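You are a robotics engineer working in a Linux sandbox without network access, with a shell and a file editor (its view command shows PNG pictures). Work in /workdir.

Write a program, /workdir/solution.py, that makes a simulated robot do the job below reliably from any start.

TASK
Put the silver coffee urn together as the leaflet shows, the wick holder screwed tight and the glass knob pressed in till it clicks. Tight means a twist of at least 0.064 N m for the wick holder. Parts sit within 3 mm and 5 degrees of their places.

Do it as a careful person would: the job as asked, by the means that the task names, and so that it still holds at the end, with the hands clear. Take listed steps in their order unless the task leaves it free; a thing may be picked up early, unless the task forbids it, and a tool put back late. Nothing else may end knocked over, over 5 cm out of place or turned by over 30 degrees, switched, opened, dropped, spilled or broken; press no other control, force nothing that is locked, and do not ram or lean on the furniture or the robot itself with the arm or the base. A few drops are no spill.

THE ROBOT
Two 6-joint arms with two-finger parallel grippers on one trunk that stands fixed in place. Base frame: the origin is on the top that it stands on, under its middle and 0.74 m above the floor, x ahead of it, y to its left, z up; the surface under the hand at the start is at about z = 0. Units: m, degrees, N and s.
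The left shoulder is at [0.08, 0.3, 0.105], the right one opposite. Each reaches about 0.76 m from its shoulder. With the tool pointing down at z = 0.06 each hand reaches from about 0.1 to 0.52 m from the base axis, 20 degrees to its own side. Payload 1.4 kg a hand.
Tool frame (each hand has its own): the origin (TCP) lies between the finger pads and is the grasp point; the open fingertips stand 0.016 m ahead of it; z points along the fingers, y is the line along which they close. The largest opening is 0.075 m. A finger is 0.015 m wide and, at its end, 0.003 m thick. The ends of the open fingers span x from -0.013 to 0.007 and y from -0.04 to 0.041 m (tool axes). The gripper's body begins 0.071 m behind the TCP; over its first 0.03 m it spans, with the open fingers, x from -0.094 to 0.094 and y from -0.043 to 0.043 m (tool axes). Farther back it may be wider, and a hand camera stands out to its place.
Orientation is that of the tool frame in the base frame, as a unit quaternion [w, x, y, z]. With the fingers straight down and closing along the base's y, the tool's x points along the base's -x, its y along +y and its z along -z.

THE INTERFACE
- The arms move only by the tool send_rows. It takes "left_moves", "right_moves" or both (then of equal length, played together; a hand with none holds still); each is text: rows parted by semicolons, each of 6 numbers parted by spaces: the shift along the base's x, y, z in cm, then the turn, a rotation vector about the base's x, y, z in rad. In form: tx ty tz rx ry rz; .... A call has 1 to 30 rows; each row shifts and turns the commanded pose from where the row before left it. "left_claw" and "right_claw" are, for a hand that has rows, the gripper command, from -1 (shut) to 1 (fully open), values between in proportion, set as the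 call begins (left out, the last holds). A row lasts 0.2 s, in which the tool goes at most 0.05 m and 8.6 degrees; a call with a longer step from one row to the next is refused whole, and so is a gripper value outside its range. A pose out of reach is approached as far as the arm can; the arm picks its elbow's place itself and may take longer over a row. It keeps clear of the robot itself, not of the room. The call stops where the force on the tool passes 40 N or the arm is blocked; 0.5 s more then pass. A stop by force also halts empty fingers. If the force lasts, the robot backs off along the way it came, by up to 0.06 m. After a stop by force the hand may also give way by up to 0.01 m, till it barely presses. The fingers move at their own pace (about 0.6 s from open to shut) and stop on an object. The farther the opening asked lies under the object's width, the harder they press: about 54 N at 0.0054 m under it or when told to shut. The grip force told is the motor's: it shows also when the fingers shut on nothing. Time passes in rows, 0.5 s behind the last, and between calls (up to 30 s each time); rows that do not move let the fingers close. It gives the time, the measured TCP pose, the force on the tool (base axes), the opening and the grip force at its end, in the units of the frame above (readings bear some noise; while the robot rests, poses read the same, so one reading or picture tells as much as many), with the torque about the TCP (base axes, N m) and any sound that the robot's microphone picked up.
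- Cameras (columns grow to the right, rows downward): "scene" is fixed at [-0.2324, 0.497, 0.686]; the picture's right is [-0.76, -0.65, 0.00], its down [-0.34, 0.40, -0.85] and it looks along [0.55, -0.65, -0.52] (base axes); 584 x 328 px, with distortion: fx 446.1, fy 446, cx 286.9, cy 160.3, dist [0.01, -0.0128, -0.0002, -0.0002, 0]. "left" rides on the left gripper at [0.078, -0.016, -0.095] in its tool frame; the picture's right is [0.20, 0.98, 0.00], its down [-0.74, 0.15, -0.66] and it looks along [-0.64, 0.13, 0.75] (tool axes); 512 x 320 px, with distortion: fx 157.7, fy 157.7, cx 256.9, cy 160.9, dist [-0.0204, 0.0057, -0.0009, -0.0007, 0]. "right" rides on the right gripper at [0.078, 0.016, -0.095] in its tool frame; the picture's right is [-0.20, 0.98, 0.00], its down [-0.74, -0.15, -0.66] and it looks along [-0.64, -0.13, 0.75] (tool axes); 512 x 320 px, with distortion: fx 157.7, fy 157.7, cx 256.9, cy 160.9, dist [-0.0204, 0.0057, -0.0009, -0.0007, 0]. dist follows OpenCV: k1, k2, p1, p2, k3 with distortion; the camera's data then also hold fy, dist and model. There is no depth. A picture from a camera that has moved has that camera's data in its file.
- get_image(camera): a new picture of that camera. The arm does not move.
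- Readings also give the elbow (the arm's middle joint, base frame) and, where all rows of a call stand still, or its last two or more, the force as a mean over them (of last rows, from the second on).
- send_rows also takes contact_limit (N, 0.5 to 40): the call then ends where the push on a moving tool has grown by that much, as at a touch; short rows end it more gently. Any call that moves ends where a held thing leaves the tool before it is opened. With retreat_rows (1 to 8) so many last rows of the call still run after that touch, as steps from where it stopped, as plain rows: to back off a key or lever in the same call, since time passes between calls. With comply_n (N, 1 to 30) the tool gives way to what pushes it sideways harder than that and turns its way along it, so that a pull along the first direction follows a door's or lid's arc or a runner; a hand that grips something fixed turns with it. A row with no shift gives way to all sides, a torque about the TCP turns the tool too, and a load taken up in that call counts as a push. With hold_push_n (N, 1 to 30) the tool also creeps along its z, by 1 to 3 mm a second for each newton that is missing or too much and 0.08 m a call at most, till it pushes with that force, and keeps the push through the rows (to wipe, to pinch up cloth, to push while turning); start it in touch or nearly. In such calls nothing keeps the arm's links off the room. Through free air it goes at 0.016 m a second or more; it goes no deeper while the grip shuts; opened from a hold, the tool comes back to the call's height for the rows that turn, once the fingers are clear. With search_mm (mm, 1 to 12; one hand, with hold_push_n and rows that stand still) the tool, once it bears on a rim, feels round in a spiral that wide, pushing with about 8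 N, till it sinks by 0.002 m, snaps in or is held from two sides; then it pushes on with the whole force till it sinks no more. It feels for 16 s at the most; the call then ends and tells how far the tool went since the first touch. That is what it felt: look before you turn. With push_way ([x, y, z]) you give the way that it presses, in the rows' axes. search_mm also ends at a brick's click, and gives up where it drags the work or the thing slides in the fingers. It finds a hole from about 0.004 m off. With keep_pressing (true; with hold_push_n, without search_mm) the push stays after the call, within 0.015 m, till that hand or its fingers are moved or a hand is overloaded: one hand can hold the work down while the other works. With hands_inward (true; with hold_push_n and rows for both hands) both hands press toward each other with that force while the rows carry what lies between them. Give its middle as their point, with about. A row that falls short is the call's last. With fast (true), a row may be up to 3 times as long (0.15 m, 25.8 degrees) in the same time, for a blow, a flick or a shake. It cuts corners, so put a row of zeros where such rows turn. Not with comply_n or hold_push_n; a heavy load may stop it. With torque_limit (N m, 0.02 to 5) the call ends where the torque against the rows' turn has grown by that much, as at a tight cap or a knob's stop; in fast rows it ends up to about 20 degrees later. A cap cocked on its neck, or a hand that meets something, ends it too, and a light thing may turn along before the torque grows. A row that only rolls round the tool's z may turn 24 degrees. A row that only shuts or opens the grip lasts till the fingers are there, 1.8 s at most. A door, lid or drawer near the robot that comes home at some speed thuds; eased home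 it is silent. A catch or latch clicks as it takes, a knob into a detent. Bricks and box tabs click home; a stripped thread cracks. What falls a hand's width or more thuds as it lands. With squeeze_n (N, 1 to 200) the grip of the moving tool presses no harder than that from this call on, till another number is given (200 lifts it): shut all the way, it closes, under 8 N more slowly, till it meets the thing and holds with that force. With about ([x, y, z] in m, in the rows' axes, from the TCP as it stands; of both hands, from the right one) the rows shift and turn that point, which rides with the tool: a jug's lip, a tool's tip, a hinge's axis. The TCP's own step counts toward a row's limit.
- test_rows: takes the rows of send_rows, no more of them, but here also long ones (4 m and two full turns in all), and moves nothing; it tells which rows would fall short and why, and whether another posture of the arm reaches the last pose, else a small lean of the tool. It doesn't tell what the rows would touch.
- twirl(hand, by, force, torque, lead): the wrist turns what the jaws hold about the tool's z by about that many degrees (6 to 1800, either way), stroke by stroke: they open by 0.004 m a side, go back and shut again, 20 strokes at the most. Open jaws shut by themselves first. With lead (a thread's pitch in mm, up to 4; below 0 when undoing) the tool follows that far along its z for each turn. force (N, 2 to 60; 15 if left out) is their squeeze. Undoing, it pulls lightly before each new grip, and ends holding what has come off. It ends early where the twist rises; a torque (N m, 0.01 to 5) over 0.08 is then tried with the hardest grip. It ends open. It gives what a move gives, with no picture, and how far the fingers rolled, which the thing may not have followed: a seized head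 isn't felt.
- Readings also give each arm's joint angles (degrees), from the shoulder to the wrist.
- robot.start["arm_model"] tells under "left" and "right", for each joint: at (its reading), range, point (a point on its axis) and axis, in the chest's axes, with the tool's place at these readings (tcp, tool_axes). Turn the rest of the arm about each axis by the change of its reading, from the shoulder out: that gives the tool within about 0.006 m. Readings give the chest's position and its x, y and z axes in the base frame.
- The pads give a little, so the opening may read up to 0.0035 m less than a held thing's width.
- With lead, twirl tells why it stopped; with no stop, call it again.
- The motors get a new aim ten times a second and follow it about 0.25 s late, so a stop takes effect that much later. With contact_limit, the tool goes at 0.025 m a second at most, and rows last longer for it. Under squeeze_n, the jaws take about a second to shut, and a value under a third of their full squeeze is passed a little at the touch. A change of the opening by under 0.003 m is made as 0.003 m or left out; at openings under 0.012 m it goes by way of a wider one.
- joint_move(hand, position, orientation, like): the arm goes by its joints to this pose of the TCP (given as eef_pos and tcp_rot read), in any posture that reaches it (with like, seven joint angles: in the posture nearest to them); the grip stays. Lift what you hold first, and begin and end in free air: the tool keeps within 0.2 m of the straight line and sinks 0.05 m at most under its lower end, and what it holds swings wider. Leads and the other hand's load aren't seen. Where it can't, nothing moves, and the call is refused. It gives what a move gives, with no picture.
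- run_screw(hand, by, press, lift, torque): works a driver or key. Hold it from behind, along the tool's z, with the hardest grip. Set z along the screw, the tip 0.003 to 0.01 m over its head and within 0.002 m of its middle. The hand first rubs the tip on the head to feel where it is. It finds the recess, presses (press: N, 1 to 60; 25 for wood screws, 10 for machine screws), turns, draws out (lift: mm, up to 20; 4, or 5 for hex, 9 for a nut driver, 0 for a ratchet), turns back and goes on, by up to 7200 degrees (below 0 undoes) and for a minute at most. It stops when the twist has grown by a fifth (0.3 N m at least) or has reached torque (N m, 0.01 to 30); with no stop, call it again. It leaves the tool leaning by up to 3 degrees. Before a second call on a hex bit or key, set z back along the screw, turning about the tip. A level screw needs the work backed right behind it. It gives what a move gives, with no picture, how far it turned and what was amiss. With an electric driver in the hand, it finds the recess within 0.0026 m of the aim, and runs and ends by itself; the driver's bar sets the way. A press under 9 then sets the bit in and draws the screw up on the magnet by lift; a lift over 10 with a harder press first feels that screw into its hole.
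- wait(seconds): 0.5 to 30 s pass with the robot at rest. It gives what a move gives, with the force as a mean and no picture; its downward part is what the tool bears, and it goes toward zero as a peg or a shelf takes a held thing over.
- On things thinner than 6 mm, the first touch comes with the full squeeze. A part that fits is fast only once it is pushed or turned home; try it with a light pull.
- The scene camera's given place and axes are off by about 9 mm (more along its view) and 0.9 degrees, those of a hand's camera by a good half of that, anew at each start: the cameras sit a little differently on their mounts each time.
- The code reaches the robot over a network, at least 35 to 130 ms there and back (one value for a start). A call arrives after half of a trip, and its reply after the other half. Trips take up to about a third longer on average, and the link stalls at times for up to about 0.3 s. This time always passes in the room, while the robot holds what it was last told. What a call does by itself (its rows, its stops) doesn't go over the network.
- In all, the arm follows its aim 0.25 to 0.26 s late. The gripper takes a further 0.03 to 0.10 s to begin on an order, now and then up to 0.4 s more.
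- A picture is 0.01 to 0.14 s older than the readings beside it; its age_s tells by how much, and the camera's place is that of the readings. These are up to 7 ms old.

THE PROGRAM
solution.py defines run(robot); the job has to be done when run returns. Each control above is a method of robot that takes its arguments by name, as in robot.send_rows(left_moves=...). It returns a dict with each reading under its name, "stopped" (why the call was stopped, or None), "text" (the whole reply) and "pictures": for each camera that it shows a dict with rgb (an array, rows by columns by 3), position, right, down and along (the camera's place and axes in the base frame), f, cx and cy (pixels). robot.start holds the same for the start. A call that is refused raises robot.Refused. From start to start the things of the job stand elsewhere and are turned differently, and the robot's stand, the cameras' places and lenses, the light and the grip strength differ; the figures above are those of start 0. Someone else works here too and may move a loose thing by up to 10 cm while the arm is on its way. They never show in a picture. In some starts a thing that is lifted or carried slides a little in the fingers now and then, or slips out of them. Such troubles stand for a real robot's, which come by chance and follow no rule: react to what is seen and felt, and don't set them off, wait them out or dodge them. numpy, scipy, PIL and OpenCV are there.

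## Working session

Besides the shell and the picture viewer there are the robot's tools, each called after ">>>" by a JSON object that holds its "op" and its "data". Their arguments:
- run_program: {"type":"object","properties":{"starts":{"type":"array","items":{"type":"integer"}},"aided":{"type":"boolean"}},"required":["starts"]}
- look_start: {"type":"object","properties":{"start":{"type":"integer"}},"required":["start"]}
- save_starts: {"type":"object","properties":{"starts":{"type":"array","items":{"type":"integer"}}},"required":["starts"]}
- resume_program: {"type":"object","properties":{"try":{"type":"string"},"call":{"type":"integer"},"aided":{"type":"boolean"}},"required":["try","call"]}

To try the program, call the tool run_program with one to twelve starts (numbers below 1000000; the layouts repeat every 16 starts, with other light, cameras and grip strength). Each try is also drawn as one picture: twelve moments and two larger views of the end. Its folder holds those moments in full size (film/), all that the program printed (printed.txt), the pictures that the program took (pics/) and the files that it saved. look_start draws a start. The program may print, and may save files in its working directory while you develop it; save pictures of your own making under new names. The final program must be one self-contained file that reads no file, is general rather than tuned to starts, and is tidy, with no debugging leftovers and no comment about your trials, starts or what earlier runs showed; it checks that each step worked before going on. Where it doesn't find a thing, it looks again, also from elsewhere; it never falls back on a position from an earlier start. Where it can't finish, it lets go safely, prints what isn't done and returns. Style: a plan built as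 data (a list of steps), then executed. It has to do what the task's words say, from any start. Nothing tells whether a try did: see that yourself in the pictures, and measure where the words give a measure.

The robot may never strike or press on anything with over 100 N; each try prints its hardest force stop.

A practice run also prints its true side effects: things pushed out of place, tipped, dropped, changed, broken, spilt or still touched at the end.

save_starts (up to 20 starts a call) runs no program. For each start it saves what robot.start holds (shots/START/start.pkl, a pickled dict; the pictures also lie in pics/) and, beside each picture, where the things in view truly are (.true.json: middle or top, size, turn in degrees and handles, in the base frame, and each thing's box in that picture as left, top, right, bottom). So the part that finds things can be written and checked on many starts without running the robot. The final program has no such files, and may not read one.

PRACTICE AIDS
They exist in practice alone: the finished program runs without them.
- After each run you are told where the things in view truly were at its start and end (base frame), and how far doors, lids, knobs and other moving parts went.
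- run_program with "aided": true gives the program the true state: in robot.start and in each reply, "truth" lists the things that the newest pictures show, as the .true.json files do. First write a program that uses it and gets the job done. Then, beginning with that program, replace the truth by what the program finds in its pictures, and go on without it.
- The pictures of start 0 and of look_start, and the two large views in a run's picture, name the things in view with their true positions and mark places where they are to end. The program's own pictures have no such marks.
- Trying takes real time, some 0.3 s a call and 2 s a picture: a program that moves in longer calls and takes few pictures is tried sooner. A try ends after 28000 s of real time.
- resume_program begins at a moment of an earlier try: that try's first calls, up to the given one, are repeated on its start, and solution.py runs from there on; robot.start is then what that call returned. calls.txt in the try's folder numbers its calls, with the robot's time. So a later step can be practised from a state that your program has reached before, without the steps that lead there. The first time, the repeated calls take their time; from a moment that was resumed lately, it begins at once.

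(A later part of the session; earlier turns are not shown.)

```bash
cd /workdir; sed -n 1,330p dev/job.py
```

```text
from plan import *  #DEV

# ------------------------------------------------------------------ the job
PLAN = [
    ("survey", "table"),
    ("place", "burner"),
    ("place", "wick holder"),
    ("screw", "wick holder"),
    ("place", "stand"),
    ("place", "pot"),
    ("place", "stem"),
    ("place", "basket"),
    ("place", "spreader"),
    ("place", "lid"),
    ("place", "knob"),
    ("press", "knob"),
    ("leave", "urn"),
]
Seat = namedtuple("Seat", "base height entry hover")
# The part that gives a seat its place. Then, in mm: the seat's height over that part's foot, the lift from the seat
# at which the close fit begins, and the lift at which the part is brought over the seat.
SEATS = {
    "burner": Seat("plinth", 8, 6, 25),
    "wick holder": Seat("burner", 25.3, 5, 24),
    "stand": Seat("plinth", 8, 6, 63),
    "pot": Seat("stand", 55.7, 5, 24),
    "stem": Seat("pot", 5.5, 9, 102),
    "basket": Seat("pot", 45.5, 49, 68),
    "spreader": Seat("pot", 77.8, 17, 36),
    "lid": Seat("pot", 82.7, 5, 31),
    "knob": Seat("lid", 28, 5, 24),
}
THREAD, THREAD_PITCH, TIGHT, ROLL_FRICTION = 720, 0.002, 0.064, 0.065
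PROBES = [np.zeros(3)] + [radius * rot("z", angle)[0] for radius, count in ((0.0011, 6), (0.0022, 12)) for angle in np.arange(count) * 360 / count]
# Tool poses about an arm's base: degrees inward, radius, height, then turn, pitch and roll of the tool.
SWEEP = [(-33, 0.36, 0.165, 0, 18), (0, 0.30, 0.155, 0, 6), (-20, 0.29, 0.16, 20, 8), (-25, 0.20, 0.165, 10, 3),
         (0, 0.18, 0.165, 0, 3), (25, 0.18, 0.165, 0, 3),
         (50, 0.19, 0.165, -5, 3), (55, 0.29, 0.16, -15, 8), (28, 0.30, 0.16, 0, 8), (28, 0.30, 0.20, -25, 25), (50, 0.32, 0.22, -45, 35, 10),
         (55, 0.26, 0.26, -35, 42, -20), (30, 0.24, 0.28, -10, 42, -25), (5, 0.23, 0.25, 25, 35, -10), (-15, 0.26, 0.22, 40, 35, 15),
         (-5, 0.32, 0.2, 25, 50, 30), (10, 0.31, 0.28, 0, 55, 10), (35, 0.34, 0.2, -15, 55, -15), (20, 0.26, 0.18, 10, 25, 20)]
OUTER_SWEEP = [(-65, 0.29, 0.16, 20, 8), (-45, 0.2, 0.165, 0, 3), (-40, 0.29, 0.16, -10, 8)]
PARKING = [(-20, 0.2, 0.17, 0, 5), (-45, 0.22, 0.17, 0, 5), (45, 0.22, 0.17, 0, 5), (-60, 0.22, 0.17, 0, 5)]
# Turn and pitch of the tool for a close look at a part, and for a look at the knob's silhouette.
CLOSE_LOOKS, LOW_LOOKS = [(-40, 15), (40, 15)], [(-70, 50), (-25, 50), (25, 50), (70, 50), (30, 0)]
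IN_HAND = np.array([0.001, 0.001, 0.001, 0.03, 0.04, 0.03])
SLIDES, SWINGS = np.arange(0.003, 0.022, 0.003), (-16, -9, -4, 4, 9, 16)
IN_SEAT = np.array([0.001, 0.001, 0.0005, 0.003, 0.003, 0.003])
FINGERTIP = np.array([0.004, 0.0, 0.016])
SET_DOWN, SERVES, UPRIGHT = 0.025, 0.56, 25
ATTEMPTS = 6


class Job:
    def __init__(self, robot):
        self.link, self.scene = Link(robot), Scene()
        self.hands, self.built, self.places = list(self.link.hands.values()), ["plinth"], []
        self.busy, self.attempt, self.doubt, self.turned = self.hands[0], 0, False, 0

    # -- getting about

    def go(self, hand, joints, width=None):
        for stop in route(self.scene, hand, joints, max(width or 0, hand.width)):
            hand.follow(hand.arc(hand.joints, stop), width=width)

    def move(self, hand, goal):
        """Straight to a pose, the last of the way slowly."""
        gap = pose_gap(hand.tool, goal)[:3]
        if np.linalg.norm(gap) > 0.03:
            hand.steer(frame(None, 0.01 * unit(gap)) @ goal)
        return hand.glide(goal)

    def park(self, hand):
        for place in PARKING:
            joints = hand.solve(hand.polar(*place))
            if joints is not None and self.scene.gaps(hand, [joints], hand.width).min() > 0.04:
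                if np.abs(joints - hand.joints).max() > 2:
                    self.go(hand, joints)
                return

    def engage(self, hand):
        """Leaves the room to one hand."""
        for other in self.hands:
            if other is not hand:
                self.park(other)
        self.busy = hand

    def hands_for(self, name):
        """The hands, first the one that is nearer to a part and can also get to the urn."""
        urn = self.scene.poses["plinth"]
        part = self.scene.poses.get(name, urn)
        return sorted(self.hands, key=lambda hand: (hand.distance(urn) > SERVES, hand.distance(part)))

    def back_off(self, hand):
        """Straight up until the hand and its load are clear, or as far as the arm can."""
        start, goal = hand.tool, None
        for height in np.arange(0.02, 0.13, 0.005):
            joints = hand.solve(lifted(start, height))
            if joints is None:
                break
            goal = lifted(start, height)
            if self.scene.gaps(hand, [joints], hand.width, carried(hand)).min() > LEEWAY:
                break
        if goal is not None:
            hand.steer(goal)

    # -- looking

    def sweep(self, hand):
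        """Views of the table from all over an arm's reach, a little different at each attempt."""
        inward, views = -SIDE[hand.name] * hand.bearing(hand.tool[:3, 3]), []
        hand.follow(hand.arc(hand.joints, hand.solve(hand.polar(inward, 0.28, 0.16, 0, 6), -5)), width=WIDEST)
        for place in OUTER_SWEEP * int(inward < -45) + SWEEP:
            hand.follow(hand.arc(hand.joints, hand.solve(hand.polar(place[0] + 3 * self.attempt, *place[1:]), -5)))
            views.append(hand.look())
        hand.follow(hand.arc(hand.joints, hand.solve(hand.polar(*PARKING[0]), -5)))
        return views

    def survey(self, _):
        """Calibrates the arms and their cameras, and finds all the parts."""
        views = [view for hand in self.hands for view in self.sweep(hand)]
        self.take_stock(views, calibrate([hand.model for hand in self.hands], views))
        note_survey(self, views)  #LOG
        for name in BY_SIZE:
            if name not in self.scene.poses:
                self.find(name)

    def take_stock(self, views, landmarks):
        scene, tiles = Scene(landmarks), tiles_over(views, *WORK_AREA)
        plinth = scene.search("plinth", views, tiles, (-0.008, -0.003, 0.003, 0.008))
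        if not plinth:
            raise Trouble("the plinth is not to be seen")
        self.scene, scene.table = scene, plinth.pose[2, 3]
        scene.put("plinth", plinth.pose)
        for name in BY_SIZE:
            fit = scene.search(name, views, tiles, [scene.table + BOARD] + [scene.table] * (name in TINTS))
            if fit:
                scene.put(name, fit.pose)
        self.places = [pose[:3, 3] for pose in scene.poses.values() if slant(pose) < 4 and abs(pose[2, 3] - scene.table - BOARD) < 0.0035]

    def find(self, name):
        """Looks for a lost part, from near the place where it was last seen and then from everywhere."""
        scene, views = self.scene, []
        last = scene.poses.get(name, scene.poses["plinth"])
        for hand in sorted(self.hands, key=lambda hand: hand.distance(last)):
            self.engage(hand)
            stops = [hand.solve(hand.polar(place[0] + 3 * self.attempt, *place[1:])) for place in SWEEP + OUTER_SWEEP[1:]]
            stops = [joints for joints in stops if joints is not None and scene.gaps(hand, [joints], WIDEST).min() > 0.03]
            stops.sort(key=lambda joints: np.linalg.norm(hand.pose_at(joints)[:3, 3] - last[:3, 3]))
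            for count, joints in enumerate(stops, 1):
                self.go(hand, joints, WIDEST)
                views.append(hand.look())
                if count in (5, len(stops)):
                    fit = scene.search_round(name, views, last[:3, 3], 0.05 + 0.02 * len(views))
                    if fit and (fit.score > PLAIN or count == len(stops)):
                        return scene.put(name, fit.pose)
        raise Trouble(f"the {name} is not to be seen")

    def views_of(self, hand, name, wishes, width, aims):
        views = []
        self.engage(hand)
        for joints in stations(self.scene, hand, name, wishes, width, np.array(aims)):
            with suppress(NoWay):
                self.go(hand, joints, width)
                views.append(hand.look())
        return views

    def close_views(self, hand, name):
        aims = [(0.04 + 0.5 * SHAPES[name].radius + farther) * UP for farther in (0, 0.012, 0.025, 0.05, 0.08)]
        views = self.views_of(hand, name, CLOSE_LOOKS, opening(GRIPS[name][0]) if name in GRIPS else WIDEST, aims)
        self.watch([other for other in self.scene.poses if other != name and other not in self.built], views)
        return views

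    def watch(self, names, views):
        """Follows loose parts that have been moved, as far as the views show them."""
        scene = self.scene
        for name in names:
            middle = middle_of(name, scene.poses[name])
            near = best_views(views, middle, 2, 0.3)
            if near and scene.refit(name, scene.poses[name], near, 3 * KNOWN).score < 0.25:
                fit = scene.search_round(name, views, middle, 0.11, fallen=False)
                if fit and fit.score > PLAIN:
                    note("WATCH", name, middle * 1000, middle_of(name, fit.pose) * 1000, round(fit.score, 2))  #LOG
                    scene.put(name, fit.pose)

    def measure(self, name, views):
        """Fits a part near where it is believed to be; tells how well it fits, and whether the last view still shows it there."""
        scene, pose = self.scene, self.scene.poses[name]
        fit = scene.fit(name, variants(name, pose), views)
        if name in SEATS and self.from_home(name, pose) < 0.02:
            home = self.home(name)
            guess = frame(levelled(pose, home[:3, 2])[:3, :3], home[:3, 3])
            seated = scene.refit(name, guess, views, IN_SEAT)
            note("   free %.2f tilt %.1f, seated %.2f" % (fit.score, slant(fit.pose), seated.score))  #LOG
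            fit = seated if seated.score > max(fit.score - 0.04, CONVINCING) else fit
        if name in FOLD:
            fit.pose = fit_turn(SHAPES[name], fit.pose, views, range(0, FOLD[name], 3))
        note_fit(self, "inspect", name, fit, views, pose)  #LOG
        score = min(fit.score, 2 * (fit.merits[-1] + 2) / (fit.sizes[-1] + 10)) if views else 0.0
        if score > CONVINCING:
            scene.put(name, fit.pose)
        return score

    def locate(self, name, hand=None):
        """Takes a close look at a part, wherever it has got to; returns the hand that did."""
        scene = self.scene
        scene.refuted[name] = []
        for _ in range(5):
            before = middle_of(name, scene.poses[name])
            looker = hand or min(self.hands_for(name), key=lambda hand: hand.distance(scene.poses[name]) > SERVES)
            views = self.close_views(looker, name)
            score = self.measure(name, views)
            other = scene.search_round(name, views, before, 0.12) if score < 0.45 else None
            if other and other.score > max(score + 0.08, 0.38):
                scene.put(name, other.pose)
            elif score <= CONVINCING:
                scene.refuted[name].append(before)
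                self.find(name)
            elif np.linalg.norm(middle_of(name, scene.poses[name]) - before) < 0.015:
                return looker
        raise Trouble(f"the {name} can't be made out")

    def study(self, hand, name):
        """Sees from its silhouettes how the knob lies; tells whether that is beyond doubt."""
        aims = [hand.model.mount[:3, 3] + distance * rot("y", -20)[:, 2] for distance in (0.06, 0.07, 0.085, 0.1, 0.13, 0.16)]
        views = self.views_of(hand, name, LOW_LOOKS, WIDEST, aims)
        if len(views) < 3:
            return False
        pose, lead = knob_rest(GlassFit(self.scene.poses[name], views, LOOSE))
        fit = GlassFit(pose, views, LOOSE)
        note_knob(self, views, fit.pose, fit.score, lead)  #LOG
        if fit.score < CONVINCING:
            raise Trouble(f"the {name} is not where it was")
        self.scene.put(name, fit.pose)
        return lead > 0.006

    def check_hold(self, hand, view, least=0.0):
        """Sees how the part now lies in the fingers."""
        name, shape, screens = hand.held, SHAPES[hand.held], self.scene.screens(hand.held)
        if not hand.holds:
            raise Trouble(f"the {name} has slipped out")
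        if in_sight(shape, hand.hold, view, hand.model.mount, screens):
            pad, down = frame(None, hand.grip.depth / 1000 * UP), -view.tool[2, :3] * (1, 0, 1)
            slips = [frame(None, way * down) for way in SLIDES] + [pad @ frame(rot("y", angle)) @ inverse(pad) for angle in SWINGS]
            guesses = [hand.hold] + [slip @ hand.hold for slip in slips if not shape.glass]
            fits = [fit_shape(shape, guess, [view], IN_HAND, screens, held=True) for guess in guesses]
            fit = max(fits, key=lambda fit: fit.score - 0.04 * (fit is not fits[0]))
            note_fit(self, "held", name, fit, [view], hand.hold)  #LOG
            if fit.score > (0.25 if fit is fits[0] else 0.33) and np.linalg.norm(pose_gap(fit.pose, hand.hold)[:3]) > least:
                hand.hold = fit.pose

    def resight(self, hand, target, least=0.0):
        """Corrects the hold and the place of the urn, where a picture shows them off by more than least; returns the new target."""
        scene, base, view = self.scene, SEATS[hand.held].base, hand.look()
        self.check_hold(hand, view, least)
        screens = scene.screens(base) + [(SHAPES[hand.held], view.tool @ hand.hold)]
        fit = Fit(SHAPES[base], scene.poses[base], [view], KNOWN, screens)
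        note_fit(self, "base", base, fit, [view], scene.poses[base])  #LOG
        if fit.score < 0.25:
            raise Trouble(f"the {base} is not where it was")
        way = middle_of(base, fit.pose) - middle_of(base, scene.poses[base])
        if np.linalg.norm(way) > least:
            self.shift(self.built, way)
        return frame(target[:3, :3], self.goal(hand.held)[:3, 3])

    def shift(self, names, way):
        for name in names:
            self.scene.put(name, frame(None, way) @ self.scene.poses[name])

    # -- the seats

    def home(self, name):
        return self.scene.poses[SEATS[name].base] @ frame(None, SEATS[name].height / 1000 * UP)

    def from_home(self, name, pose):
        return np.linalg.norm(middle_of(name, pose) - middle_of(name, self.home(name)))

    def goal(self, name):
        """The upright pose from which a part, lifted, is right at the mouth of its seat."""
        entry = SEATS[name].entry / 1000
        return lifted(levelled(self.home(name) @ frame(None, entry * UP)), -entry)

    def seat_targets(self, name):
        return [(0, self.goal(name) @ frame(rot("z", turn))) for turn in range(0, 360, 90 if name == "pot" else 10)]

    def seated(self, name):
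        pose, home = self.scene.poses[name], self.home(name)
        gap = middle_of(name, pose) - middle_of(name, home)
        note_seat(self, name, SEATS[name].base, gap, slant(pose, home))  #LOG
        return np.linalg.norm(gap[:2]) < 0.006 and -0.008 < gap[2] < 0.0035 and slant(pose, home) < 3 + 0.1 / SHAPES[name].radius

    def adopt(self, name):
        """Counts a seated part to the urn. Its seat tells its height and its axis better than a picture does."""
        pose, home = self.scene.poses[name], self.home(name)
        aside = np.clip(middle_of(name, pose) - middle_of(name, home), -0.0015, 0.0015) * (1, 1, 0)
        self.scene.put(name, frame(levelled(pose, home[:3, 2])[:3, :3], home[:3, 3] + aside))
        self.built += [name] * (name not in self.built)

    # -- handling

    def spots_for(self, hand, name):
        user = hand if hand.distance(self.scene.poses["plinth"]) < SERVES else self.hands_for("plinth")[0]
        return free_spots(self.scene, self.places, name, user)

    def grasp_for(self, hand, name, direct):
        """The best grasp for putting a part in directly, or else for setting it down in a better way; or None."""
        scene, tilt = self.scene, slant(self.scene.poses[name])
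        if direct:
            return best_grasp(scene, hand, name, True, lambda hold: self.seat_targets(name), SEATS[name].hover / 1000)
        spots = self.spots_for(hand, name)
        return best_grasp(scene, hand, name, False, lambda hold: spot_targets(hand, name, hold, spots, max(tilt - 20, 15)), SET_DOWN)

    def choose(self, name, ready, moved=False):
        """The hand and the grasp for a part, and whether they will put it in directly."""
        ways = product(self.hands_for(name), (True, False) if ready else (False,))
        for hand, direct in sorted(ways, key=lambda way: moved and not way[1]):
            grasp = self.grasp_for(hand, name, direct)
            if grasp:
                return hand, grasp, direct
        raise Trouble(f"there is no way to take the {name}")

    def close_on(self, hand, name, grasp):
        scene, shape, pose = self.scene, SHAPES[name], self.scene.poses[name]
        self.go(hand, hand.reach(approach(pose, grasp, HOVER)), opening(grasp.grip))
        hand.glide(approach(pose, grasp, 0.02))
        view = hand.look()
        if in_sight(shape, pose, view, view.pose, scene.screens(name)):
            fit = scene.refit(name, pose, [view], KNOWN)
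            note_fit(self, "hover", name, fit, [view], pose)  #LOG
            if fit.score < 0.25:
                raise Trouble(f"the {name} is not where it was")
```

```bash
cd /workdir; sed -n 330,600p dev/job.py
```

```text
                raise Trouble(f"the {name} is not where it was")
            scene.put(name, fit.pose)
        if np.linalg.norm(hand.settle(approach(scene.poses[name], grasp, 0), 0.0008, 3)) > 0.005:
            raise Trouble(f"the fingers don't get to the {name}")
        self.pinch(hand, name, grasp.grip, grasp.grip.squeeze)

    def pinch(self, hand, name, grip, squeeze):
        hand.grip = grip
        hand.jaws(0.0, squeeze_n=squeeze)
        if not hand.holds:
            raise Trouble(f"the fingers have missed the {name}")

    def take(self, hand, name, grasp):
        note("grasp", name, hand.name, grasp.grip.span, "pitch", grasp.pitch, hand.solve(approach(self.scene.poses[name], grasp, 0)))  #LOG
        self.close_on(hand, name, grasp)
        hand.held, hand.hold = name, inverse(hand.tool) @ self.scene.poses.pop(name)
        hand.hold[1, 3] = inverse(grasp_pose(grasp))[1, 3]
        self.built, self.link.sounds, self.turned = [other for other in self.built if other != name], "", 0
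        self.back_off(hand)
        self.check_hold(hand, hand.look())

    def carry(self, hand, targets, rise):
        """Brings the held part over the most convenient of the targets, and returns that one."""
        price, target = best_placing(self.scene, hand, hand.grip, hand.hold, targets, rise, strict=False)
        if target is None:
            raise Trouble(f"the {hand.name} hand can't set the {hand.held} down")
        note("placing", hand.held, round(price, 2), "tilt %.0f" % slant(target), target[:3, 3] * 1000, hand.solve(target @ inverse(hand.hold)))  #LOG
        over = lifted(target, rise) @ inverse(hand.hold)
        self.go(hand, hand.reach(over))
        hand.glide(over)
        return target

    def descend(self, hand, goal, lift, entry=0.0):
        """Lowers the hand from a lift over the goal until its load is borne; returns the lift that is left."""
        firm = 0.003 + 0.02 * MASS.get(hand.held, 0)
        while lift > -0.012 - firm:
            lift -= 0.005 if lift > entry - 0.004 or lift < 0.004 else min(0.014, lift + 0.001)
            borne = -hand.glide(lifted(goal, lift))[2] > firm
            note_gap(hand, goal)  #LOG
            if borne:
                break
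        return hand.tool[2, 3] - goal[2, 3]

    def insert(self, hand, target):
        """Lowers the held part into its seat, and feels round for the seat if the part stands on a rim."""
        name = hand.held
        entry = SEATS[name].entry / 1000
        for offset in PROBES:
            self.move(hand, lifted(target, entry + 0.004) @ inverse(hand.hold))
            target = self.resight(hand, target, 0.0025)
            goal = frame(None, offset) @ target @ inverse(hand.hold)
            hand.settle(lifted(goal, entry + 0.003), 0.0005)
            note_gap(hand, goal)  #LOG
            left = self.descend(hand, goal, entry + 0.003, entry)
            note("LEFT", name, offset * 1000, round(left * 1000, 1))  #LOG
            if left < min(0.55 * entry, 0.005):
                return
        raise Trouble(f"the {name} doesn't go into its seat")

    def let_go(self, hand):
        hand.ease()
        self.scene.put(hand.held, hand.tool @ hand.hold)
        hand.held, hand.trim = None, np.zeros(6)
        hand.jaws(opening(hand.grip, 0.009))
        self.back_off(hand)

    def set_aside(self, hand):
        """Sets the held part down on a free spot, as upright as the hold allows."""
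        targets = spot_targets(hand, hand.held, hand.hold, self.spots_for(hand, hand.held), 180)
        goal = self.carry(hand, targets, SET_DOWN) @ inverse(hand.hold)
        hand.settle(lifted(goal, 0.012), 0.001, 3)
        self.descend(hand, goal, 0.012)
        self.let_go(hand)

    def fetch(self, name):
        """Takes a part so that it can be put in; returns the hand, or None if the part is home already."""
        hand, moves = None, 0
        for _ in range(8):
            looker = self.locate(name, hand)
            if self.seated(name):
                return None
            sure = not SHAPES[name].glass or self.from_home(name, self.scene.poses[name]) > 0.03 and (self.study(looker, name) or moves > 1)
            hand, grasp, direct = self.choose(name, sure and slant(self.scene.poses[name]) < UPRIGHT, moves > 0)
            if hand is looker:
                self.take(hand, name, grasp)
                if direct:
                    return hand
                self.set_aside(hand)
                moves += 1
        raise Trouble(f"the {name} can't be taken the right way")

    def check_seat(self, hand, name):
        if self.measure(name, self.close_views(hand, name)) <= CONVINCING or not self.seated(name):
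            raise Trouble(f"the {name} doesn't sit right")

    # -- the steps

    def place(self, name):
        """Puts a part into its seat, unless it is seen to be there."""
        hand = self.fetch(name)
        if hand:
            target = self.carry(hand, self.seat_targets(name), SEATS[name].hover / 1000)
            self.insert(hand, self.resight(hand, target))
            self.let_go(hand)
            self.check_seat(hand, name)
        self.adopt(name)

    def screw(self, name):
        """Turns the part on, stroke by stroke. A push gives the loose burner the friction to take the twist."""
        if self.attempt:
            self.place(name)
        scene, hand, grip = self.scene, self.busy, GRIPS[name][0]
        axis, width = frame(rot("z", hand.bearing(scene.poses[name][:3, 3])), self.goal(name)[:3, 3]), opening(grip, 0.01)

        def tool(angle, turned, height=0.0):
            return lifted(axis, height - THREAD_PITCH * min(turned, THREAD) / 360) @ grasp_pose(Grasp(grip, angle, 0, 1))

        def free(angle):
            joints = hand.solve(tool(angle, THREAD))
            return (strain(scene, hand, tool(angle, THREAD, 0.03), tool(angle, THREAD), width, self.built) < np.inf
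                    and hand.allows(joints, joints + hand.leaning(joints, 22)))

        angles = max((list(run) for clear, run in groupby(range(80, -81, -10), free) if clear), key=len, default=[0])
        start, end = angles[0], angles[-1]
        if start - end < 30:
            raise Trouble(f"the {hand.name} hand has no room to turn the {name}")
        self.go(hand, hand.reach(tool(start, self.turned, 0.03)), width)
        for _ in range((THREAD + 900) // (start - end)):
            hand.settle(tool(start, self.turned), 0.001, 3)
            self.pinch(hand, name, grip, 200)
            twist = self.stroke(hand, tool, start, end)
            hand.ease()
            hand.jaws(width)
            if twist > 2 * TIGHT:
                print(f"the {name} is tight: {twist:.2f} N m after {self.turned} degrees")
                scene.put(name, lifted(axis, -THREAD_PITCH * THREAD / 360))
                return self.back_off(hand)
            hand.follow([hand.reach(tool(angle, self.turned)) for angle in np.linspace(end, start, (start - end) // 7 + 2)[1:]])
        raise Trouble(f"the {name} doesn't get tight")

    def stroke(self, hand, tool, start, end):
        """One turn of the wrist under a push that grows toward the thread's end; returns the twist that has lasted."""
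        push = 6 if self.turned < THREAD - 150 else min(16 + max(self.turned - THREAD - 200, 0) / 60, 28)
        offset, twists = hand.motors - hand.reach(tool(start, self.turned)), [0] * 4
        hand.send([hand.motors + hand.leaning(hand.motors, push * share) for share in (0.25, 0.5, 0.75, 1)])
        stride = 20 if push > 6 else start - end
        for angle in range(start, end, -stride):
            turn = min(stride, angle - end)
            path = [hand.reach(tool(angle - part, self.turned + part)) + offset for part in np.linspace(0, turn, turn // 6 + 2)[1:]]
            hand.send([motors + hand.leaning(motors, push) for motors in path])
            self.turned += turn
            twists.append(hand.twist - ROLL_FRICTION)
            if sorted(twists[-4:])[1] > 2 * TIGHT:
                break
        note("stroke", self.turned, push, np.round(twists[4:], 2).tolist())  #LOG
        return sorted(twists[-4:])[1]

    def press(self, name):
        """Pushes the knob till it clicks. A knob that twice fails to is taken off and put on anew."""
        if self.attempt and not self.link.clicked:
            if self.attempt % 2 == 0:
                self.locate(name)
                hand, grasp, _ = self.choose(name, False)
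                self.take(hand, name, grasp)
                self.set_aside(hand)
            self.place(name)
        hand = self.busy
        if not self.link.clicked:
            self.push(hand, name)
            hand.ease()
            self.back_off(hand)
        self.check_seat(hand, name)

    def push(self, hand, name):
        """Pushes on a part's top with shut fingers, ever harder, until it clicks."""
        top = apply(self.goal(name), SHAPES[name].height * UP)
        options = [((pitch / 20)**2, frame(tool_axes(hand.bearing(top), pitch), top) @ frame(None, -FINGERTIP)) for pitch in range(10, 60, 5)]
        goal = cheapest(options, lambda tool: strain(self.scene, hand, lifted(tool, SET_DOWN), tool, 0.0, [name]))[1]
        if goal is None:
            raise Trouble(f"the {hand.name} hand can't get at the top of the {name}")
        self.go(hand, hand.reach(lifted(goal, SET_DOWN)), 0.0)
        hand.settle(lifted(goal, 0.005), 0.0007)
        left = self.descend(hand, goal, 0.005)
        note("TOUCH", round(left * 1000, 1), hand.joints, 180 - slant(goal))  #LOG
        if abs(left) > 0.005:
            raise Trouble(f"the fingers have missed the {name}")
        motors = hand.motors.copy()
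        for force in range(4, 38, 3):
            hand.send([motors + hand.leaning(motors, force - less) for less in (1.5, 0)])
            note("N", force); note_gap(hand, goal)  #LOG
            if self.link.clicked:
                return print(f"the {name} has clicked in at about {force} N")
            if np.linalg.norm(pose_gap(hand.tool, goal)[:2]) > 0.006:
                break
        raise Trouble(f"the {name} doesn't click")

    def leave(self, _):
        for hand in self.hands:
            self.park(hand)

    # -- troubles

    def note_fall(self, hand):
        """Guesses where a part that has slipped out is: in its seat if it was over it, else under the hand."""
        name, pose = hand.held, hand.tool @ hand.hold
        spot = np.r_[middle_of(name, pose)[:2], self.scene.table + BOARD]
        if np.linalg.norm((spot - self.home(name)[:3, 3])[:2]) < 0.025:
            self.scene.put(name, frame(levelled(pose)[:3, :3], self.home(name)[:3, 3]))
        else:
            self.scene.put(name, SHAPES[name].laid((levelled(pose) if slant(pose) < 45 else pose)[:3, :3], spot))
        hand.held, hand.trim = None, np.zeros(6)

    def free_hands(self):
        """Gets the hands out of whatever they are in; what one still holds is set down."""
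        for hand in self.hands:
            if hand.held and not hand.holds:
                self.note_fall(hand)
            if self.scene.gaps(hand, [hand.joints], hand.width, carried(hand)).min() < LEEWAY:
                hand.ease()
                if not hand.held and hand.width > 0.002:
                    hand.jaws(hand.width + 0.008)
                self.back_off(hand)
            if hand.held:
                self.doubt = True
                self.set_aside(hand)

    def review(self):
        """Looks whether the urn is still where and as it was left."""
        before = middle_of("plinth", self.scene.poses["plinth"])
        self.locate("plinth")
        self.shift(self.built[1:], middle_of("plinth", self.scene.poses["plinth"]) - before)
        if self.built[-1] not in ("plinth", "wick holder"):
            self.place(self.built[-1])

    def perform(self, action, name):
        """Tries a step, and tries it again after a trouble; tells whether it is done."""
        for self.attempt in range(ATTEMPTS):
            try:
                if self.attempt:
                    self.free_hands()
                if self.doubt:
                    self.doubt = False
                    self.review()
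                getattr(self, action)(name)
                return True
            except Trouble as trouble:
                print(f"{action} the {name}: {trouble}")
                note("TROUBLE", action, name, trouble); peek(name); checkpoint(self, "trouble")  #LOG
        return False

    def give_up(self, steps):
        try:
            self.free_hands()
            self.leave("urn")
        except Trouble as trouble:
            print(trouble)
        print("not done:", ", ".join(f"{action} the {name}" for action, name in steps))


def run(robot):
    job = Job(robot)
    for k, step in enumerate(PLAN):
        if not job.perform(*step):
            return job.give_up(PLAN[k:])
    print("the urn is put together")
```

```bash
cd /workdir; cat dev/hand.py
```

```text
from glass import *  #DEV

# --------------------------------------------------------------------- arms
WIDEST = 0.075
STIFFNESS = np.array([1.4, 1.4, 1.4, 0.175, 0.175, 0.175])
ROW_GRAIN = np.repeat([0.0001, np.radians(0.01)], 3)
# A fading tremor (degrees) that frees the joints from their friction while it hardly moves the tool.
TREMOR = np.outer(np.r_[np.linspace(0.8, 0.2, 10), 0] * (-1.0)**np.arange(11), (0.6, 1, -1, 1, -1, 1))


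class Trouble(Exception):
    """A step did not go as planned."""


class NoWay(Trouble):
    """An arm can't get to a place."""


class Link:
    """The robot's calls, its last reading and the sounds that it has heard."""

    def __init__(self, robot):
        self.robot, self.reading, self.sounds = robot, robot.start, ""
        self.hands = {name: Hand(self, name) for name in SIDE}

    def send(self, **order):
        try:
            self.reading = self.listen(self.robot.send_rows(**order))
        except self.robot.Refused as refusal:
            raise Trouble(f"a move is refused: {refusal}") from refusal
        for hand in self.hands.values():
            hand.update()
        return self.reading

    def picture(self, camera):
        return self.listen(self.robot.get_image(camera=camera))["pictures"][camera]

    @property
    def clicked(self):
        return "snap" in self.sounds or "click" in self.sounds

    def listen(self, reply):
        self.sounds += f" {reply.get('heard', '')}"
        return reply


class Hand:
    """One arm: where it truly is, what it holds, and the moves that it can make."""

    def __init__(self, link, name):
        self.link, self.name, self.model = link, name, ArmModel(name, link.reading)
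        self.motors = motor_angles(link.reading, name)
        self.aim, self.command = self.motors.copy(), forward(name, self.motors)
        self.flank, self.trim = np.zeros(6), np.zeros(6)
        self.held, self.hold, self.grip = None, None, None

    def update(self):
        motors = motor_angles(self.link.reading, self.name)
        moved = motors - self.motors
        self.motors, self.flank = motors, np.clip(self.flank + np.where(np.abs(moved) > 0.08, moved / 0.14, 0), -1, 1)

    @property
    def load(self):
        return (MASS[self.held], apply(self.hold, SHAPES[self.held].middle)) if self.held else NO_LOAD

    @property
    def joints(self):
        return self.motors + self.model.bend(gravity_torques(self.name, self.motors, self.load), self.flank)

    @property
    def tool(self):
        return self.pose_at(self.joints)

    @property
    def width(self):
        return self.link.reading[self.name + "_grip_width"]

    @property
    def lag(self):
        """How far the tool is from its command."""
        return pose_gap(forward(self.name, self.motors), forward(self.name, self.aim))

    @property
    def twist(self):
        return self.link.reading[self.name + "_ft_torque"][2]

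    @property
    def holds(self):
        """Whether the opening is that of the grip."""
        span = self.grip.span / 1000
        return max(span - 0.0045, span / 2) < self.width < span + 0.004

    def pose_at(self, joints):
        return self.model.foot @ forward(self.name, joints)

    def room(self, joints):
        """Degrees left to the nearest joint stop."""
        motors = joints - self.model.params[OFFSET]
        return np.min([motors - JOINT_RANGE[:, 0], JOINT_RANGE[:, 1] - motors])

    def solve(self, tool, room=1.0):
        joints = solve_joints(self.name, inverse(self.model.foot) @ tool)
        return joints if joints is not None and self.room(joints) >= room else None

    def reach(self, tool):
        joints = self.solve(tool, 0)
        if joints is None:
            raise Trouble(f"a pose is out of the {self.name} arm's reach")
        return joints

    def bearing(self, point):
        x, y, _ = np.asarray(point) - arm_base(self.name)
        return np.degrees(np.arctan2(y, x))

    def distance(self, pose):
        return np.linalg.norm((pose[:3, 3] - arm_base(self.name))[:2])

    def polar(self, inward, radius, height, turn, pitch, roll=0.0):
        """A tool pose about the arm's base, mirrored for the two sides."""
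        sign = -SIDE[self.name]
        place = arm_base(self.name) * (1, 1, 0) + rot("z", sign * inward) @ (radius, 0, height)
        return frame(tool_axes(sign * (inward + turn), pitch) @ rot("z", sign * roll), place)

    def arc(self, start, end, step=0.025):
        """Joint angles from start to end, in steps of one row."""
        poses = [forward(self.name, q) for q in np.linspace(start, end, 5)]
        gaps = np.array([pose_gap(a, b) for a, b in zip(poses, poses[1:])])
        rows = 4 * max(np.linalg.norm(gaps[:, :3], axis=1).max() / step, np.linalg.norm(gaps[:, 3:], axis=1).max() / (4 * step))
        return list(np.linspace(start, end, int(rows) + 2)[1:])

    def line(self, start, end, step=0.008):
        """Joint angles that take the tool straight from pose to pose, or None."""
        gap = pose_gap(end, start)
        shares = np.linspace(0, 1, int(max(np.linalg.norm(gap[:3]) / step, np.linalg.norm(gap[3:]) / 0.08)) + 2)[1:]
        path = [self.solve(frame(from_rotvec(s * gap[3:]) @ start[:3, :3], start[:3, 3] + s * gap[:3]), 0) for s in shares]
        return None if any(q is None for q in path) else path

    def aim_for(self, joints):
        """The command under which the arm comes to rest at these true joint angles."""
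        torques = gravity_torques(self.name, joints, self.load)
        droop = (torques - gravity_torques(self.name, joints, NO_LOAD)) / STIFFNESS
        return joints - self.model.bend(torques, 0) - droop + self.trim

    def rows(self, aims):
        """The rows that lead through these motor angles, and the commanded pose that they end in."""
        command, rows = self.command, []
        for aim in aims:
            step = np.rint(pose_gap(forward(self.name, aim), command) / ROW_GRAIN) * ROW_GRAIN
            command = frame(from_rotvec(step[3:]) @ command[:3, :3], command[:3, 3] + step[:3])
            rows.append(" ".join(f"{value:.7f}" for value in step * np.repeat([100, 1], 3)))
        return {self.name + "_moves": ";".join(rows)}, command

    def allows(self, start, end):
        """Whether the robot would let the arm go from start to end, so near to its own body."""
        aims = np.vstack([np.linspace(self.aim, self.aim_for(start), 11)[1:], np.linspace(self.aim_for(start), self.aim_for(end), 11)[1:]])
        verdict = self.link.robot.test_rows(**self.rows(aims)[0])["text"]
        return all(int(row) <= 10 for row in re.findall(r"\d+", verdict.split("(")[0]))

    def send(self, aims, width=None, **options):
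        """Commands motor angles row by row."""
        rows, command = self.rows(aims)
        if width is not None:
            options[self.name + "_claw"] = 2 * min(width, WIDEST) / WIDEST - 1
        reply = self.link.send(**rows, **options)
        self.aim, self.command = np.array(aims[-1]), command
        note_call(self, rows | options)  #LOG
        if reply["stopped"] or "out of reach" in reply["text"]:
            self.aim, self.command = self.motors.copy(), forward(self.name, self.motors)
            raise Trouble(f"the {self.name} arm has stopped: {reply['stopped']}") if reply["stopped"] else NoWay(f"the {self.name} arm falls short")

    def follow(self, path, **options):
        if path is None:
            raise Trouble("a pose is out of the arm's reach")
        aims = [self.aim_for(joints) for joints in path]
        aims = self.arc(self.aim, aims[0], 0.033)[:-1] + aims
        for first in range(0, len(aims), 30):
            self.send(aims[first:first + 30], **options)

    def steer(self, goal, **options):
        self.follow(self.line(self.tool, goal), **options)

    def glide(self, goal):
        """A short, slow move that ends with the joints free of friction; returns what is left to the goal."""
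        aim = self.aim_for(self.reach(goal))
        way = self.arc(self.aim, aim, 0.005)[-19:]
        with suppress(NoWay):
            self.send(way[:-1] + list(aim + TREMOR))
            self.flank = np.zeros(6)
        return pose_gap(goal, self.tool)[:3]

    def settle(self, goal, tolerance=0.0005, tries=6):
        """Trims the command until the tool stands at the goal."""
        for attempt in range(tries):
            gap = self.glide(goal)
            if np.linalg.norm(gap * (1, 1, 0.5)) < tolerance or np.linalg.norm(gap) > 0.012:
                break
            self.trim += (0.5 if attempt else 0.9) * (self.reach(goal) - self.joints)
        return gap

    def leaning(self, joints, push):
        """By how much the motors have to be commanded on for the tool to push straight down (N)."""
        return np.degrees(jacobian(self.name, joints, forward(self.name, joints)[:3, 3])[2]) * -push / STIFFNESS

    def ease(self):
        """Takes the command back to where the tool is, which a stop does as well."""
        with suppress(Trouble):
            self.send(self.arc(self.aim, self.motors, 0.01))

    def jaws(self, width, **options):
        self.send([self.aim], width, **options)

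    def look(self):
        return prepare(View(self.link.picture(self.name), self.model, self.motors, self.flank, self.load, self.width))
```

```bash
cd /workdir; cat dev/plan.py
```

```text
from scene import *  #DEV

# ----------------------------------------------------------------- planning
Grip = namedtuple("Grip", "span height depth offset pitch squeeze")
Grasp = namedtuple("Grasp", "grip spin pitch side")
# In mm: the width gripped, the height of the grip on the part, how far past the TCP it lies on the pads and how far
# from the part's axis; then the best pitch of the fingers (degrees) and the squeeze (N). A part is put in with its
# first grip; the second serves to stand it up.
GRIPS = {
    "burner": [Grip(44.8, 12.5, 11.5, 0, 5, 30)],
    "wick holder": [Grip(26, 6.5, 12, 0, 0, 30)],
    "stand": [Grip(5.5, 56, 5, 33.2, 10, 200), Grip(5.3, 2.7, 5, 46.5, 150, 200)],
    "pot": [Grip(3.2, 81, 3, 41.3, 20, 200)],
    "stem": [Grip(5.2, 81, 8, 0, 35, 200), Grip(5.2, 54, 13, 0, 60, 200)],
    "basket": [Grip(13, 25, 8, 0, 30, 200), Grip(60, 16, 6, 0, 60, 20)],
    "spreader": [Grip(13, 11, 12, 0, 20, 200), Grip(62, 1.5, 12, 0, 120, 20)],
    "lid": [Grip(26.6, 29.5, 12, 0, 25, 200)],
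    "knob": [Grip(26.6, 15, 11, 0, 25, 30)],
}
HOVER, LEEWAY, HANDY = 0.045, 0.015, 0.28


def opening(grip, slack=0.014):
    return min(grip.span / 1000 + slack, WIDEST)


def carried(hand):
    return (hand.held, hand.hold) if hand.held else None


def cheapest(options, *stages):
    """The best of some (price, thing) once each stage has added its price. Stages are asked only where it matters."""
    queue = sorted((price, k, 0, thing) for k, (price, thing) in enumerate(options))
    while queue and queue[0][0] < np.inf:
        price, k, done, thing = heapq.heappop(queue)
        if done == len(stages):
            return price, thing
        heapq.heappush(queue, (price + stages[done](thing), k, done + 1, thing))
    return np.inf, None


def route(scene, hand, goal, width):
    """Legs of joint angles that lead to the goal clear of everything, and low where a part is carried."""
    start, load = hand.joints, carried(hand)
    needed = np.minimum(np.minimum(scene.gaps(hand, [start], width, load), scene.gaps(hand, [goal], width, load)) - 0.002, LEEWAY)

    def free(a, b):
        path = hand.arc(a, b, 0.015)
        return all(np.all(scene.gaps(hand, part, width, load) >= needed) for part in (path[len(path) // 2 % 5::5], path)) and hand.allows(a, b)

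    def price(*stops):
        heights = np.array([forward(hand.name, joints)[2, 3] if load else 0 for joints in stops])
        return np.linalg.norm(np.diff(stops, axis=0) * (3, 3, 3, 1.5, 1, 0.7), axis=1) @ (1 + 12 * (heights[1:] + heights[:-1]))

    if free(start, goal):
        return [goal]
    random, vias = np.random.default_rng(0), []
    for spread in np.linspace(0.15, 1, 700):
        near = hand.pose_at(start + random.uniform(-0.1, 1.1) * (goal - start))
        aside, rise = spread * random.normal(0, 0.07, 2), spread * random.uniform(0, 0.25)
        heading = hand.bearing(near[:3, 3])
        turn = rot("z", heading + spread * random.normal(0, 30)) @ rot("y", spread * random.uniform(-50, 15)) @ rot("z", -heading)
        joints = hand.solve(frame(turn @ near[:3, :3], near[:3, 3] + (*aside, rise)), 3)
        if joints is not None and np.all(scene.gaps(hand, [joints], width, load) >= needed + 0.005):
            vias.append(joints)
    for via in sorted(vias, key=lambda via: price(start, via, goal)):
        if free(start, via) and free(via, goal):
            return [via, goal]
    outward, inward = [via for via in vias[::2] if free(start, via)], [via for via in vias[1::2] if free(via, goal)]
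    for pair in sorted(product(outward[-40:], inward[-40:]), key=lambda pair: price(start, *pair, goal))[::3]:
        if free(*pair):
            return [*pair, goal]
    raise NoWay(f"the {hand.name} arm has no clear way")


def strain(scene, hand, start, tool, width, ignore=(), strict=True):
    """How awkward it is for the hand to come straight from a start to a pose; infinite if it can't."""
    room, margin = (4, 0.0005) if strict else (1, -0.002)
    if hand.solve(tool, room) is None or hand.solve(start, room) is None:
        return np.inf
    path = hand.line(start, tool, 0.012)
    gaps = scene.gaps(hand, path, width, None, ignore) if path else -np.ones(1)
    if gaps.min() < margin:
        return np.inf
    crowding = np.sum(np.maximum(1 - gaps / LEEWAY, 0)**2)
    return 3 * crowding + 2 * max(1 - min(map(hand.room, path)) / 10, 0)**2 + (path[-1][4] / 45)**2 + (path[-1][5] / 100)**2


def veto(hand, start, tool, spare=0.004):
    """Infinite if the robot wouldn't let the hand come from a start to a pose, with a little to spare."""
    inward = -spare * rot("z", hand.bearing(tool[:3, 3]))[:, 0]
    ends = [hand.solve(frame(None, inward) @ pose, 0) for pose in (start, lifted(tool, -spare))]
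    return 0 if all(joints is not None for joints in ends) and hand.allows(*ends) else np.inf


def grasp_pose(grasp):
    """The tool's pose in the part's frame."""
    grip = grasp.grip
    on_part = frame(rot("z", grasp.spin)) @ frame(tool_axes(0, grasp.pitch), (0, grasp.side * grip.offset / 1000, grip.height / 1000))
    return on_part @ frame(None, (0.001, 0, -grip.depth / 1000))


def approach(pose, grasp, distance):
    """The tool's pose, some way short of a grasp: above it, or along the part's axis where a finger goes inside a rim."""
    way = np.sign(np.cos(np.radians(grasp.pitch))) * pose[:3, 2] if grasp.grip.offset else UP
    return lifted(pose @ grasp_pose(grasp), distance, way)


def grasps(name, pose, direct):
    """Priced grasps from above: those with which a part can be put in directly, or else all."""
    downhill, options = np.degrees(np.arctan2(-pose[2, 1], -pose[2, 0])), []
    for grip in GRIPS[name][:1] if direct else GRIPS[name]:
        pitches = grip.pitch + (np.arange(-35, 31, 5) if direct else np.arange(-180, 180, 10))
        for spin, pitch, side in product(range(0, 360, 10), pitches, (1, -1) if grip.offset else (1,)):
            _, across, ahead = pose[2, :3] @ rot("z", downhill + spin) @ tool_axes(0, pitch)
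            if ahead < -0.25 and abs(across) < 0.43:
                options.append((np.log1p(((pitch - grip.pitch) / 15)**2) + 6 * across**2, Grasp(grip, downhill + spin, pitch, side)))
    return options


def best_placing(scene, hand, grip, hold, targets, rise, strict=True):
    """The price of setting a part down at the best of some priced targets, and that target."""
    def ends(target):
        return lifted(target, rise) @ inverse(hold), target @ inverse(hold)

    return cheapest(targets, lambda target: strain(scene, hand, *ends(target), opening(grip, 0.009), strict=strict),
                    lambda target: veto(hand, *ends(target), 0.004 if strict else 0.001))


def best_grasp(scene, hand, name, direct, targets_for, rise):
    """The grasp that suits both taking a part and setting it down at one of the targets for that hold, or None."""
    pose, others, placings = scene.poses[name], scene.without(name), {}

    def ends(grasp):
        return approach(pose, grasp, HOVER), approach(pose, grasp, 0)

    def placing(grasp):
        kind, hold = grasp._replace(spin=round(grasp.spin) % 90 if name == "pot" else 0), inverse(grasp_pose(grasp))
        if kind not in placings:
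            placings[kind] = best_placing(others, hand, grasp.grip, hold, targets_for(hold), rise)[0]
        return placings[kind]

    return cheapest(grasps(name, pose, direct), lambda grasp: strain(scene, hand, *ends(grasp), opening(grasp.grip)),
                    placing, lambda grasp: veto(hand, *ends(grasp)))[1]


def free_spots(scene, places, name, user):
    """Spots among the places where parts have stood, priced by how handy they are for a hand, how crowded and how near the board's edge."""
    spots = []
    for k, place in enumerate(places):
        board = np.mean([other for other in places if np.linalg.norm(other - place) < 0.19], 0)
        for spot in [board, (board + place) / 2] + [(place + other) / 2 for other in places[k:] if np.linalg.norm(other - place) < 0.19]:
            clearance = scene.clearance(name, frame(None, spot))
            if clearance > 0.006 and all(np.linalg.norm(spot - other) > 0.01 for _, other in spots):
                reach = np.linalg.norm((spot - arm_base(user.name))[:2])
                spots.append((((reach - HANDY) / 0.08)**2 + 2 - clearance / 0.03 + np.sum((spot - board)**2) / 0.05**2, spot))
    return spots


def spot_targets(hand, name, hold, spots, limit):
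    """Priced poses, tilted less than a limit, in which a held part could be set down: the more upright the better, and best as it will rest.
    One that won't stand yet is best laid across the arm, where the wrist can lean either way."""
    targets, rests = [], np.array(SHAPES[name].resting_tilts())
    for turn, pitch in product(range(-90, 91, 30), range(-50, 71, 5)):
        turned = frame(tool_axes(turn, pitch) @ hold[:3, :3])
        laid = SHAPES[name].laid((levelled(turned) if slant(turned) < 4 else turned)[:3, :3], np.zeros(3))
        tilt = slant(laid)
        awkward = tilt / 6 + (tilt > 20) * np.abs(rests - tilt).min() / 2 + (tilt > 40) * (90 - abs(turn)) / 10
        if tilt < limit:
            targets += [(price + awkward, frame(rot("z", hand.bearing(spot)), spot) @ laid) for price, spot in spots]
    return targets


def stations(scene, hand, name, wishes, width, aims):
    """Joint angles for a good look at a part, one set for each wished turn and pitch; aims are its places in the tool's frame."""
    shape, pose, chosen = SHAPES[name], scene.poses[name], []
    top = middle_of(name, pose) + 0.3 * shape.height * UP
    marks = apply(pose, shape.skin[::len(shape.skin) // 25])
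    screens = [(other, inverse(place)) for other, place in scene.screens(name) if np.linalg.norm(place[:2, 3] - top[:2]) < 0.15]
    options = [(turn, pitch, aim[2] - aims[0][2], frame(tool_axes(hand.bearing(top) + turn, pitch), top) @ frame(None, -aim))
               for turn, pitch, aim in product(range(-105, 106, 15), range(-40, 61, 10), aims)]

    def blindness(tool):
        joints = hand.solve(tool, 3)
        if joints is None or scene.gaps(hand, [joints], width).min() < LEEWAY:
            return np.inf
        eye = apply(tool, hand.model.mount[:3, 3])
        hidden = np.any([other.blocks(apply(to_other, marks), apply(to_other, eye)) for other, to_other in screens] + [np.zeros(len(marks), bool)], 0)
        return 4 * hidden.mean() + sum(6 * max(1 - np.linalg.norm(eye - apply(other, hand.model.mount[:3, 3])) / 0.04, 0) for other in chosen)

    for wish in wishes:
        priced = [(25 * farther + ((turn - wish[0]) / 20)**2 + ((pitch - wish[1]) / 20)**2, tool) for turn, pitch, farther, tool in options]
        tool = cheapest(priced, blindness, lambda tool: veto(hand, lifted(tool, 0.004), tool))[1]
        if tool is None:
            break
        chosen.append(tool)
    stops = [hand.solve(tool) for tool in chosen]
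    return stops and min(stops, stops[::-1], key=lambda order: np.linalg.norm(order[0] - hand.joints))
```

```bash
cd /workdir; grep -nE "TRIAL|grasp|placing|!!|inspect|hover" runs/029_start133/log.txt | cut -c1-230 | head -60
```

```text
22:[101 116s] inspect burner score 0.61 [46. 70.] at [196.5 223.1 6.3] tilt 21.1 moved [ 1.1 1.3 -0.5] [ 1.4 -2.1 1.5] true@101 [188. 220. 22.] yaw 54.0 tilt 21
23:[108 116s] grasp burner left 44.8 pitch 0 [-35.9 -35.4 150.4 48.7 13.4 38.3]
24:[112 123s] hover burner score 0.65 [65.] at [196.9 222.7 6.2] tilt 21.0 moved [ 0.4 -0.4 -0. ] [-0.1 0. -0.1] true@112 [188. 220. 22.] yaw 54.0 tilt 21
26:[117 130s] placing burner 2.85 tilt 0 [241.5 79.8 5.3] [-47.9 16.4 107.8 56.7 0.2 17.8]
29:[122 135s] TRIAL 12.5 30 tilt 21 0 0.0423 0.0423 [-0.1 0.3 0.6] -1.0 [-0.6 0.4 2. ] -1.0
30:[123 135s] placing burner 7.29 tilt 6 [280.1 354.8 7.2] [ 8.6 -3.8 128.8 52.1 -4. -54.2]
32:[332 176s] inspect burner score 0.23 [19. 25.] at [275.3 363.8 28.1] tilt 7.3 moved [-1.3 1. -3.4] [ 6.4 -2.4 -11.4] true@332 [271. 361. 23.] yaw 4.0 tilt 0
34:[343 184s] inspect burner score 0.63 [57. 61.] at [274.7 364. 5. ] tilt 1.5 moved [-0.3 -0.3 0.2] [-0.7 -1.4 1. ] true@343 [271. 361. 23.] yaw 4.0 tilt 0
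35:[345 184s] grasp burner left 44.8 pitch -5 [ 32.5 -10.2 137.5 52. -6.3 101.6]
36:[367 200s] hover burner score 0.64 [64.] at [274.1 364.5 4.7] tilt 1.2 moved [-0.6 0.5 -0.3] [ 0.4 -0. 0. ] true@367 [271. 361. 23.] yaw 4.0 tilt 0
37:[368 204s] TRIAL 12.5 200 the fingers don't get to the burner
38:[389 219s] inspect burner score 0.68 [62. 66.] at [274.4 364.3 4.8] tilt 1.5 moved [ 0.4 -0.2 0.1] [-0.4 1.3 4. ] true@389 [271. 362. 23.] yaw 4.0 tilt 0
39:[392 219s] grasp burner left 44.8 pitch 25 [ 26. -11.7 137.2 45.7 -24. -65.8]
41:[402 239s] placing burner 4.93 tilt 0 [241.5 79.8 5.3] [-51.5 -7.6 135.3 26.7 3.7 8.8]
44:[417 250s] TRIAL 12.5 15 tilt 1 25 0.0428 0.0428 [-0.3 0.7 -0. ] 1.0 [-1.6 0.9 2.5] 2.0
45:[418 250s] placing burner 6.3 tilt 7 [277.9 357.3 7.8] [ 19.5 -11.5 135.2 47.7 -18.1 -63.8]
50:[758 319s] inspect burner score 0.67 [67. 59.] at [276.4 362. 5.8] tilt 1.8 moved [-3.4 1.7 -0.9] [-6.7 -2.7 -3.2] true@758 [273. 359. 23.] yaw 1.0 tilt 0
51:[761 319s] grasp burner left 44.8 pitch 15 [ 17.3 -6.8 132.5 48.9 -13.8 -61.2]
52:[768 339s] TRIAL 10 30 the fingers don't get to the burner
53:[779 349s] inspect burner score 0.67 [68. 57.] at [278.4 362.6 4.9] tilt 2.7 moved [ 2. 0.6 -0.9] [0.4 1.2 2.8] true@779 [275. 360. 23.] yaw 1.0 tilt 0
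54:[781 349s] grasp burner left 44.8 pitch 10 [ 18.5 -2.7 128.5 60.1 9.6 108.1]
55:[788 363s] TRIAL 12.5 30 the fingers don't get to the burner
56:[801 377s] inspect burner score 0.39 [38. 36.] at [266.8 354.6 9.1] tilt 37.8 moved [-11.6 -8. 4.2] [-20.1 28.9 4.2] true@801 [266. 355. 23.] yaw -3.0 tilt 0
58:[811 385s] inspect burner score 0.61 [59. 55.] at [269.4 357.4 5.2] tilt 1.0 moved [0.7 0.2 0.2] [ 0.5 -1.3 -13.9] true@811 [266. 355. 23.] yaw -3.0 tilt 0
59:[813 385s] grasp burner left 44.8 pitch 25 [ 21. -19.6 143.1 37.9 -15.5 -37.5]
60:[826 407s] TRIAL 12.5 200 the fingers don't get to the burner
61:[839 418s] inspect burner score 0.67 [73. 54.] at [268.9 355.2 5.9] tilt 1.8 moved [-0.5 -2.2 0.7] [-0.7 0.7 6. ] true@839 [266. 352. 23.] yaw -4.0 tilt 0
62:[841 418s] grasp burner left 44.8 pitch 5 [ 10.1 -3. 128.9 52.3 -4. -44. ]
63:[848 434s] TRIAL 12.5 15 the fingers don't get to the burner
64:[859 444s] inspect burner score 0.67 [72. 54.] at [269.4 354.8 5.3] tilt 2.1 moved [ 0.5 -0.4 -0.6] [ -0.5 0. -10.4] true@859 [266. 352. 23.] yaw -4.0 tilt 0
65:[862 444s] grasp burner left 44.8 pitch 35 [ 28. -24.5 148.9 33.2 -25.8 -43.6]
67:[877 469s] TRIAL 10 30 the left hand can't set the burner down
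```

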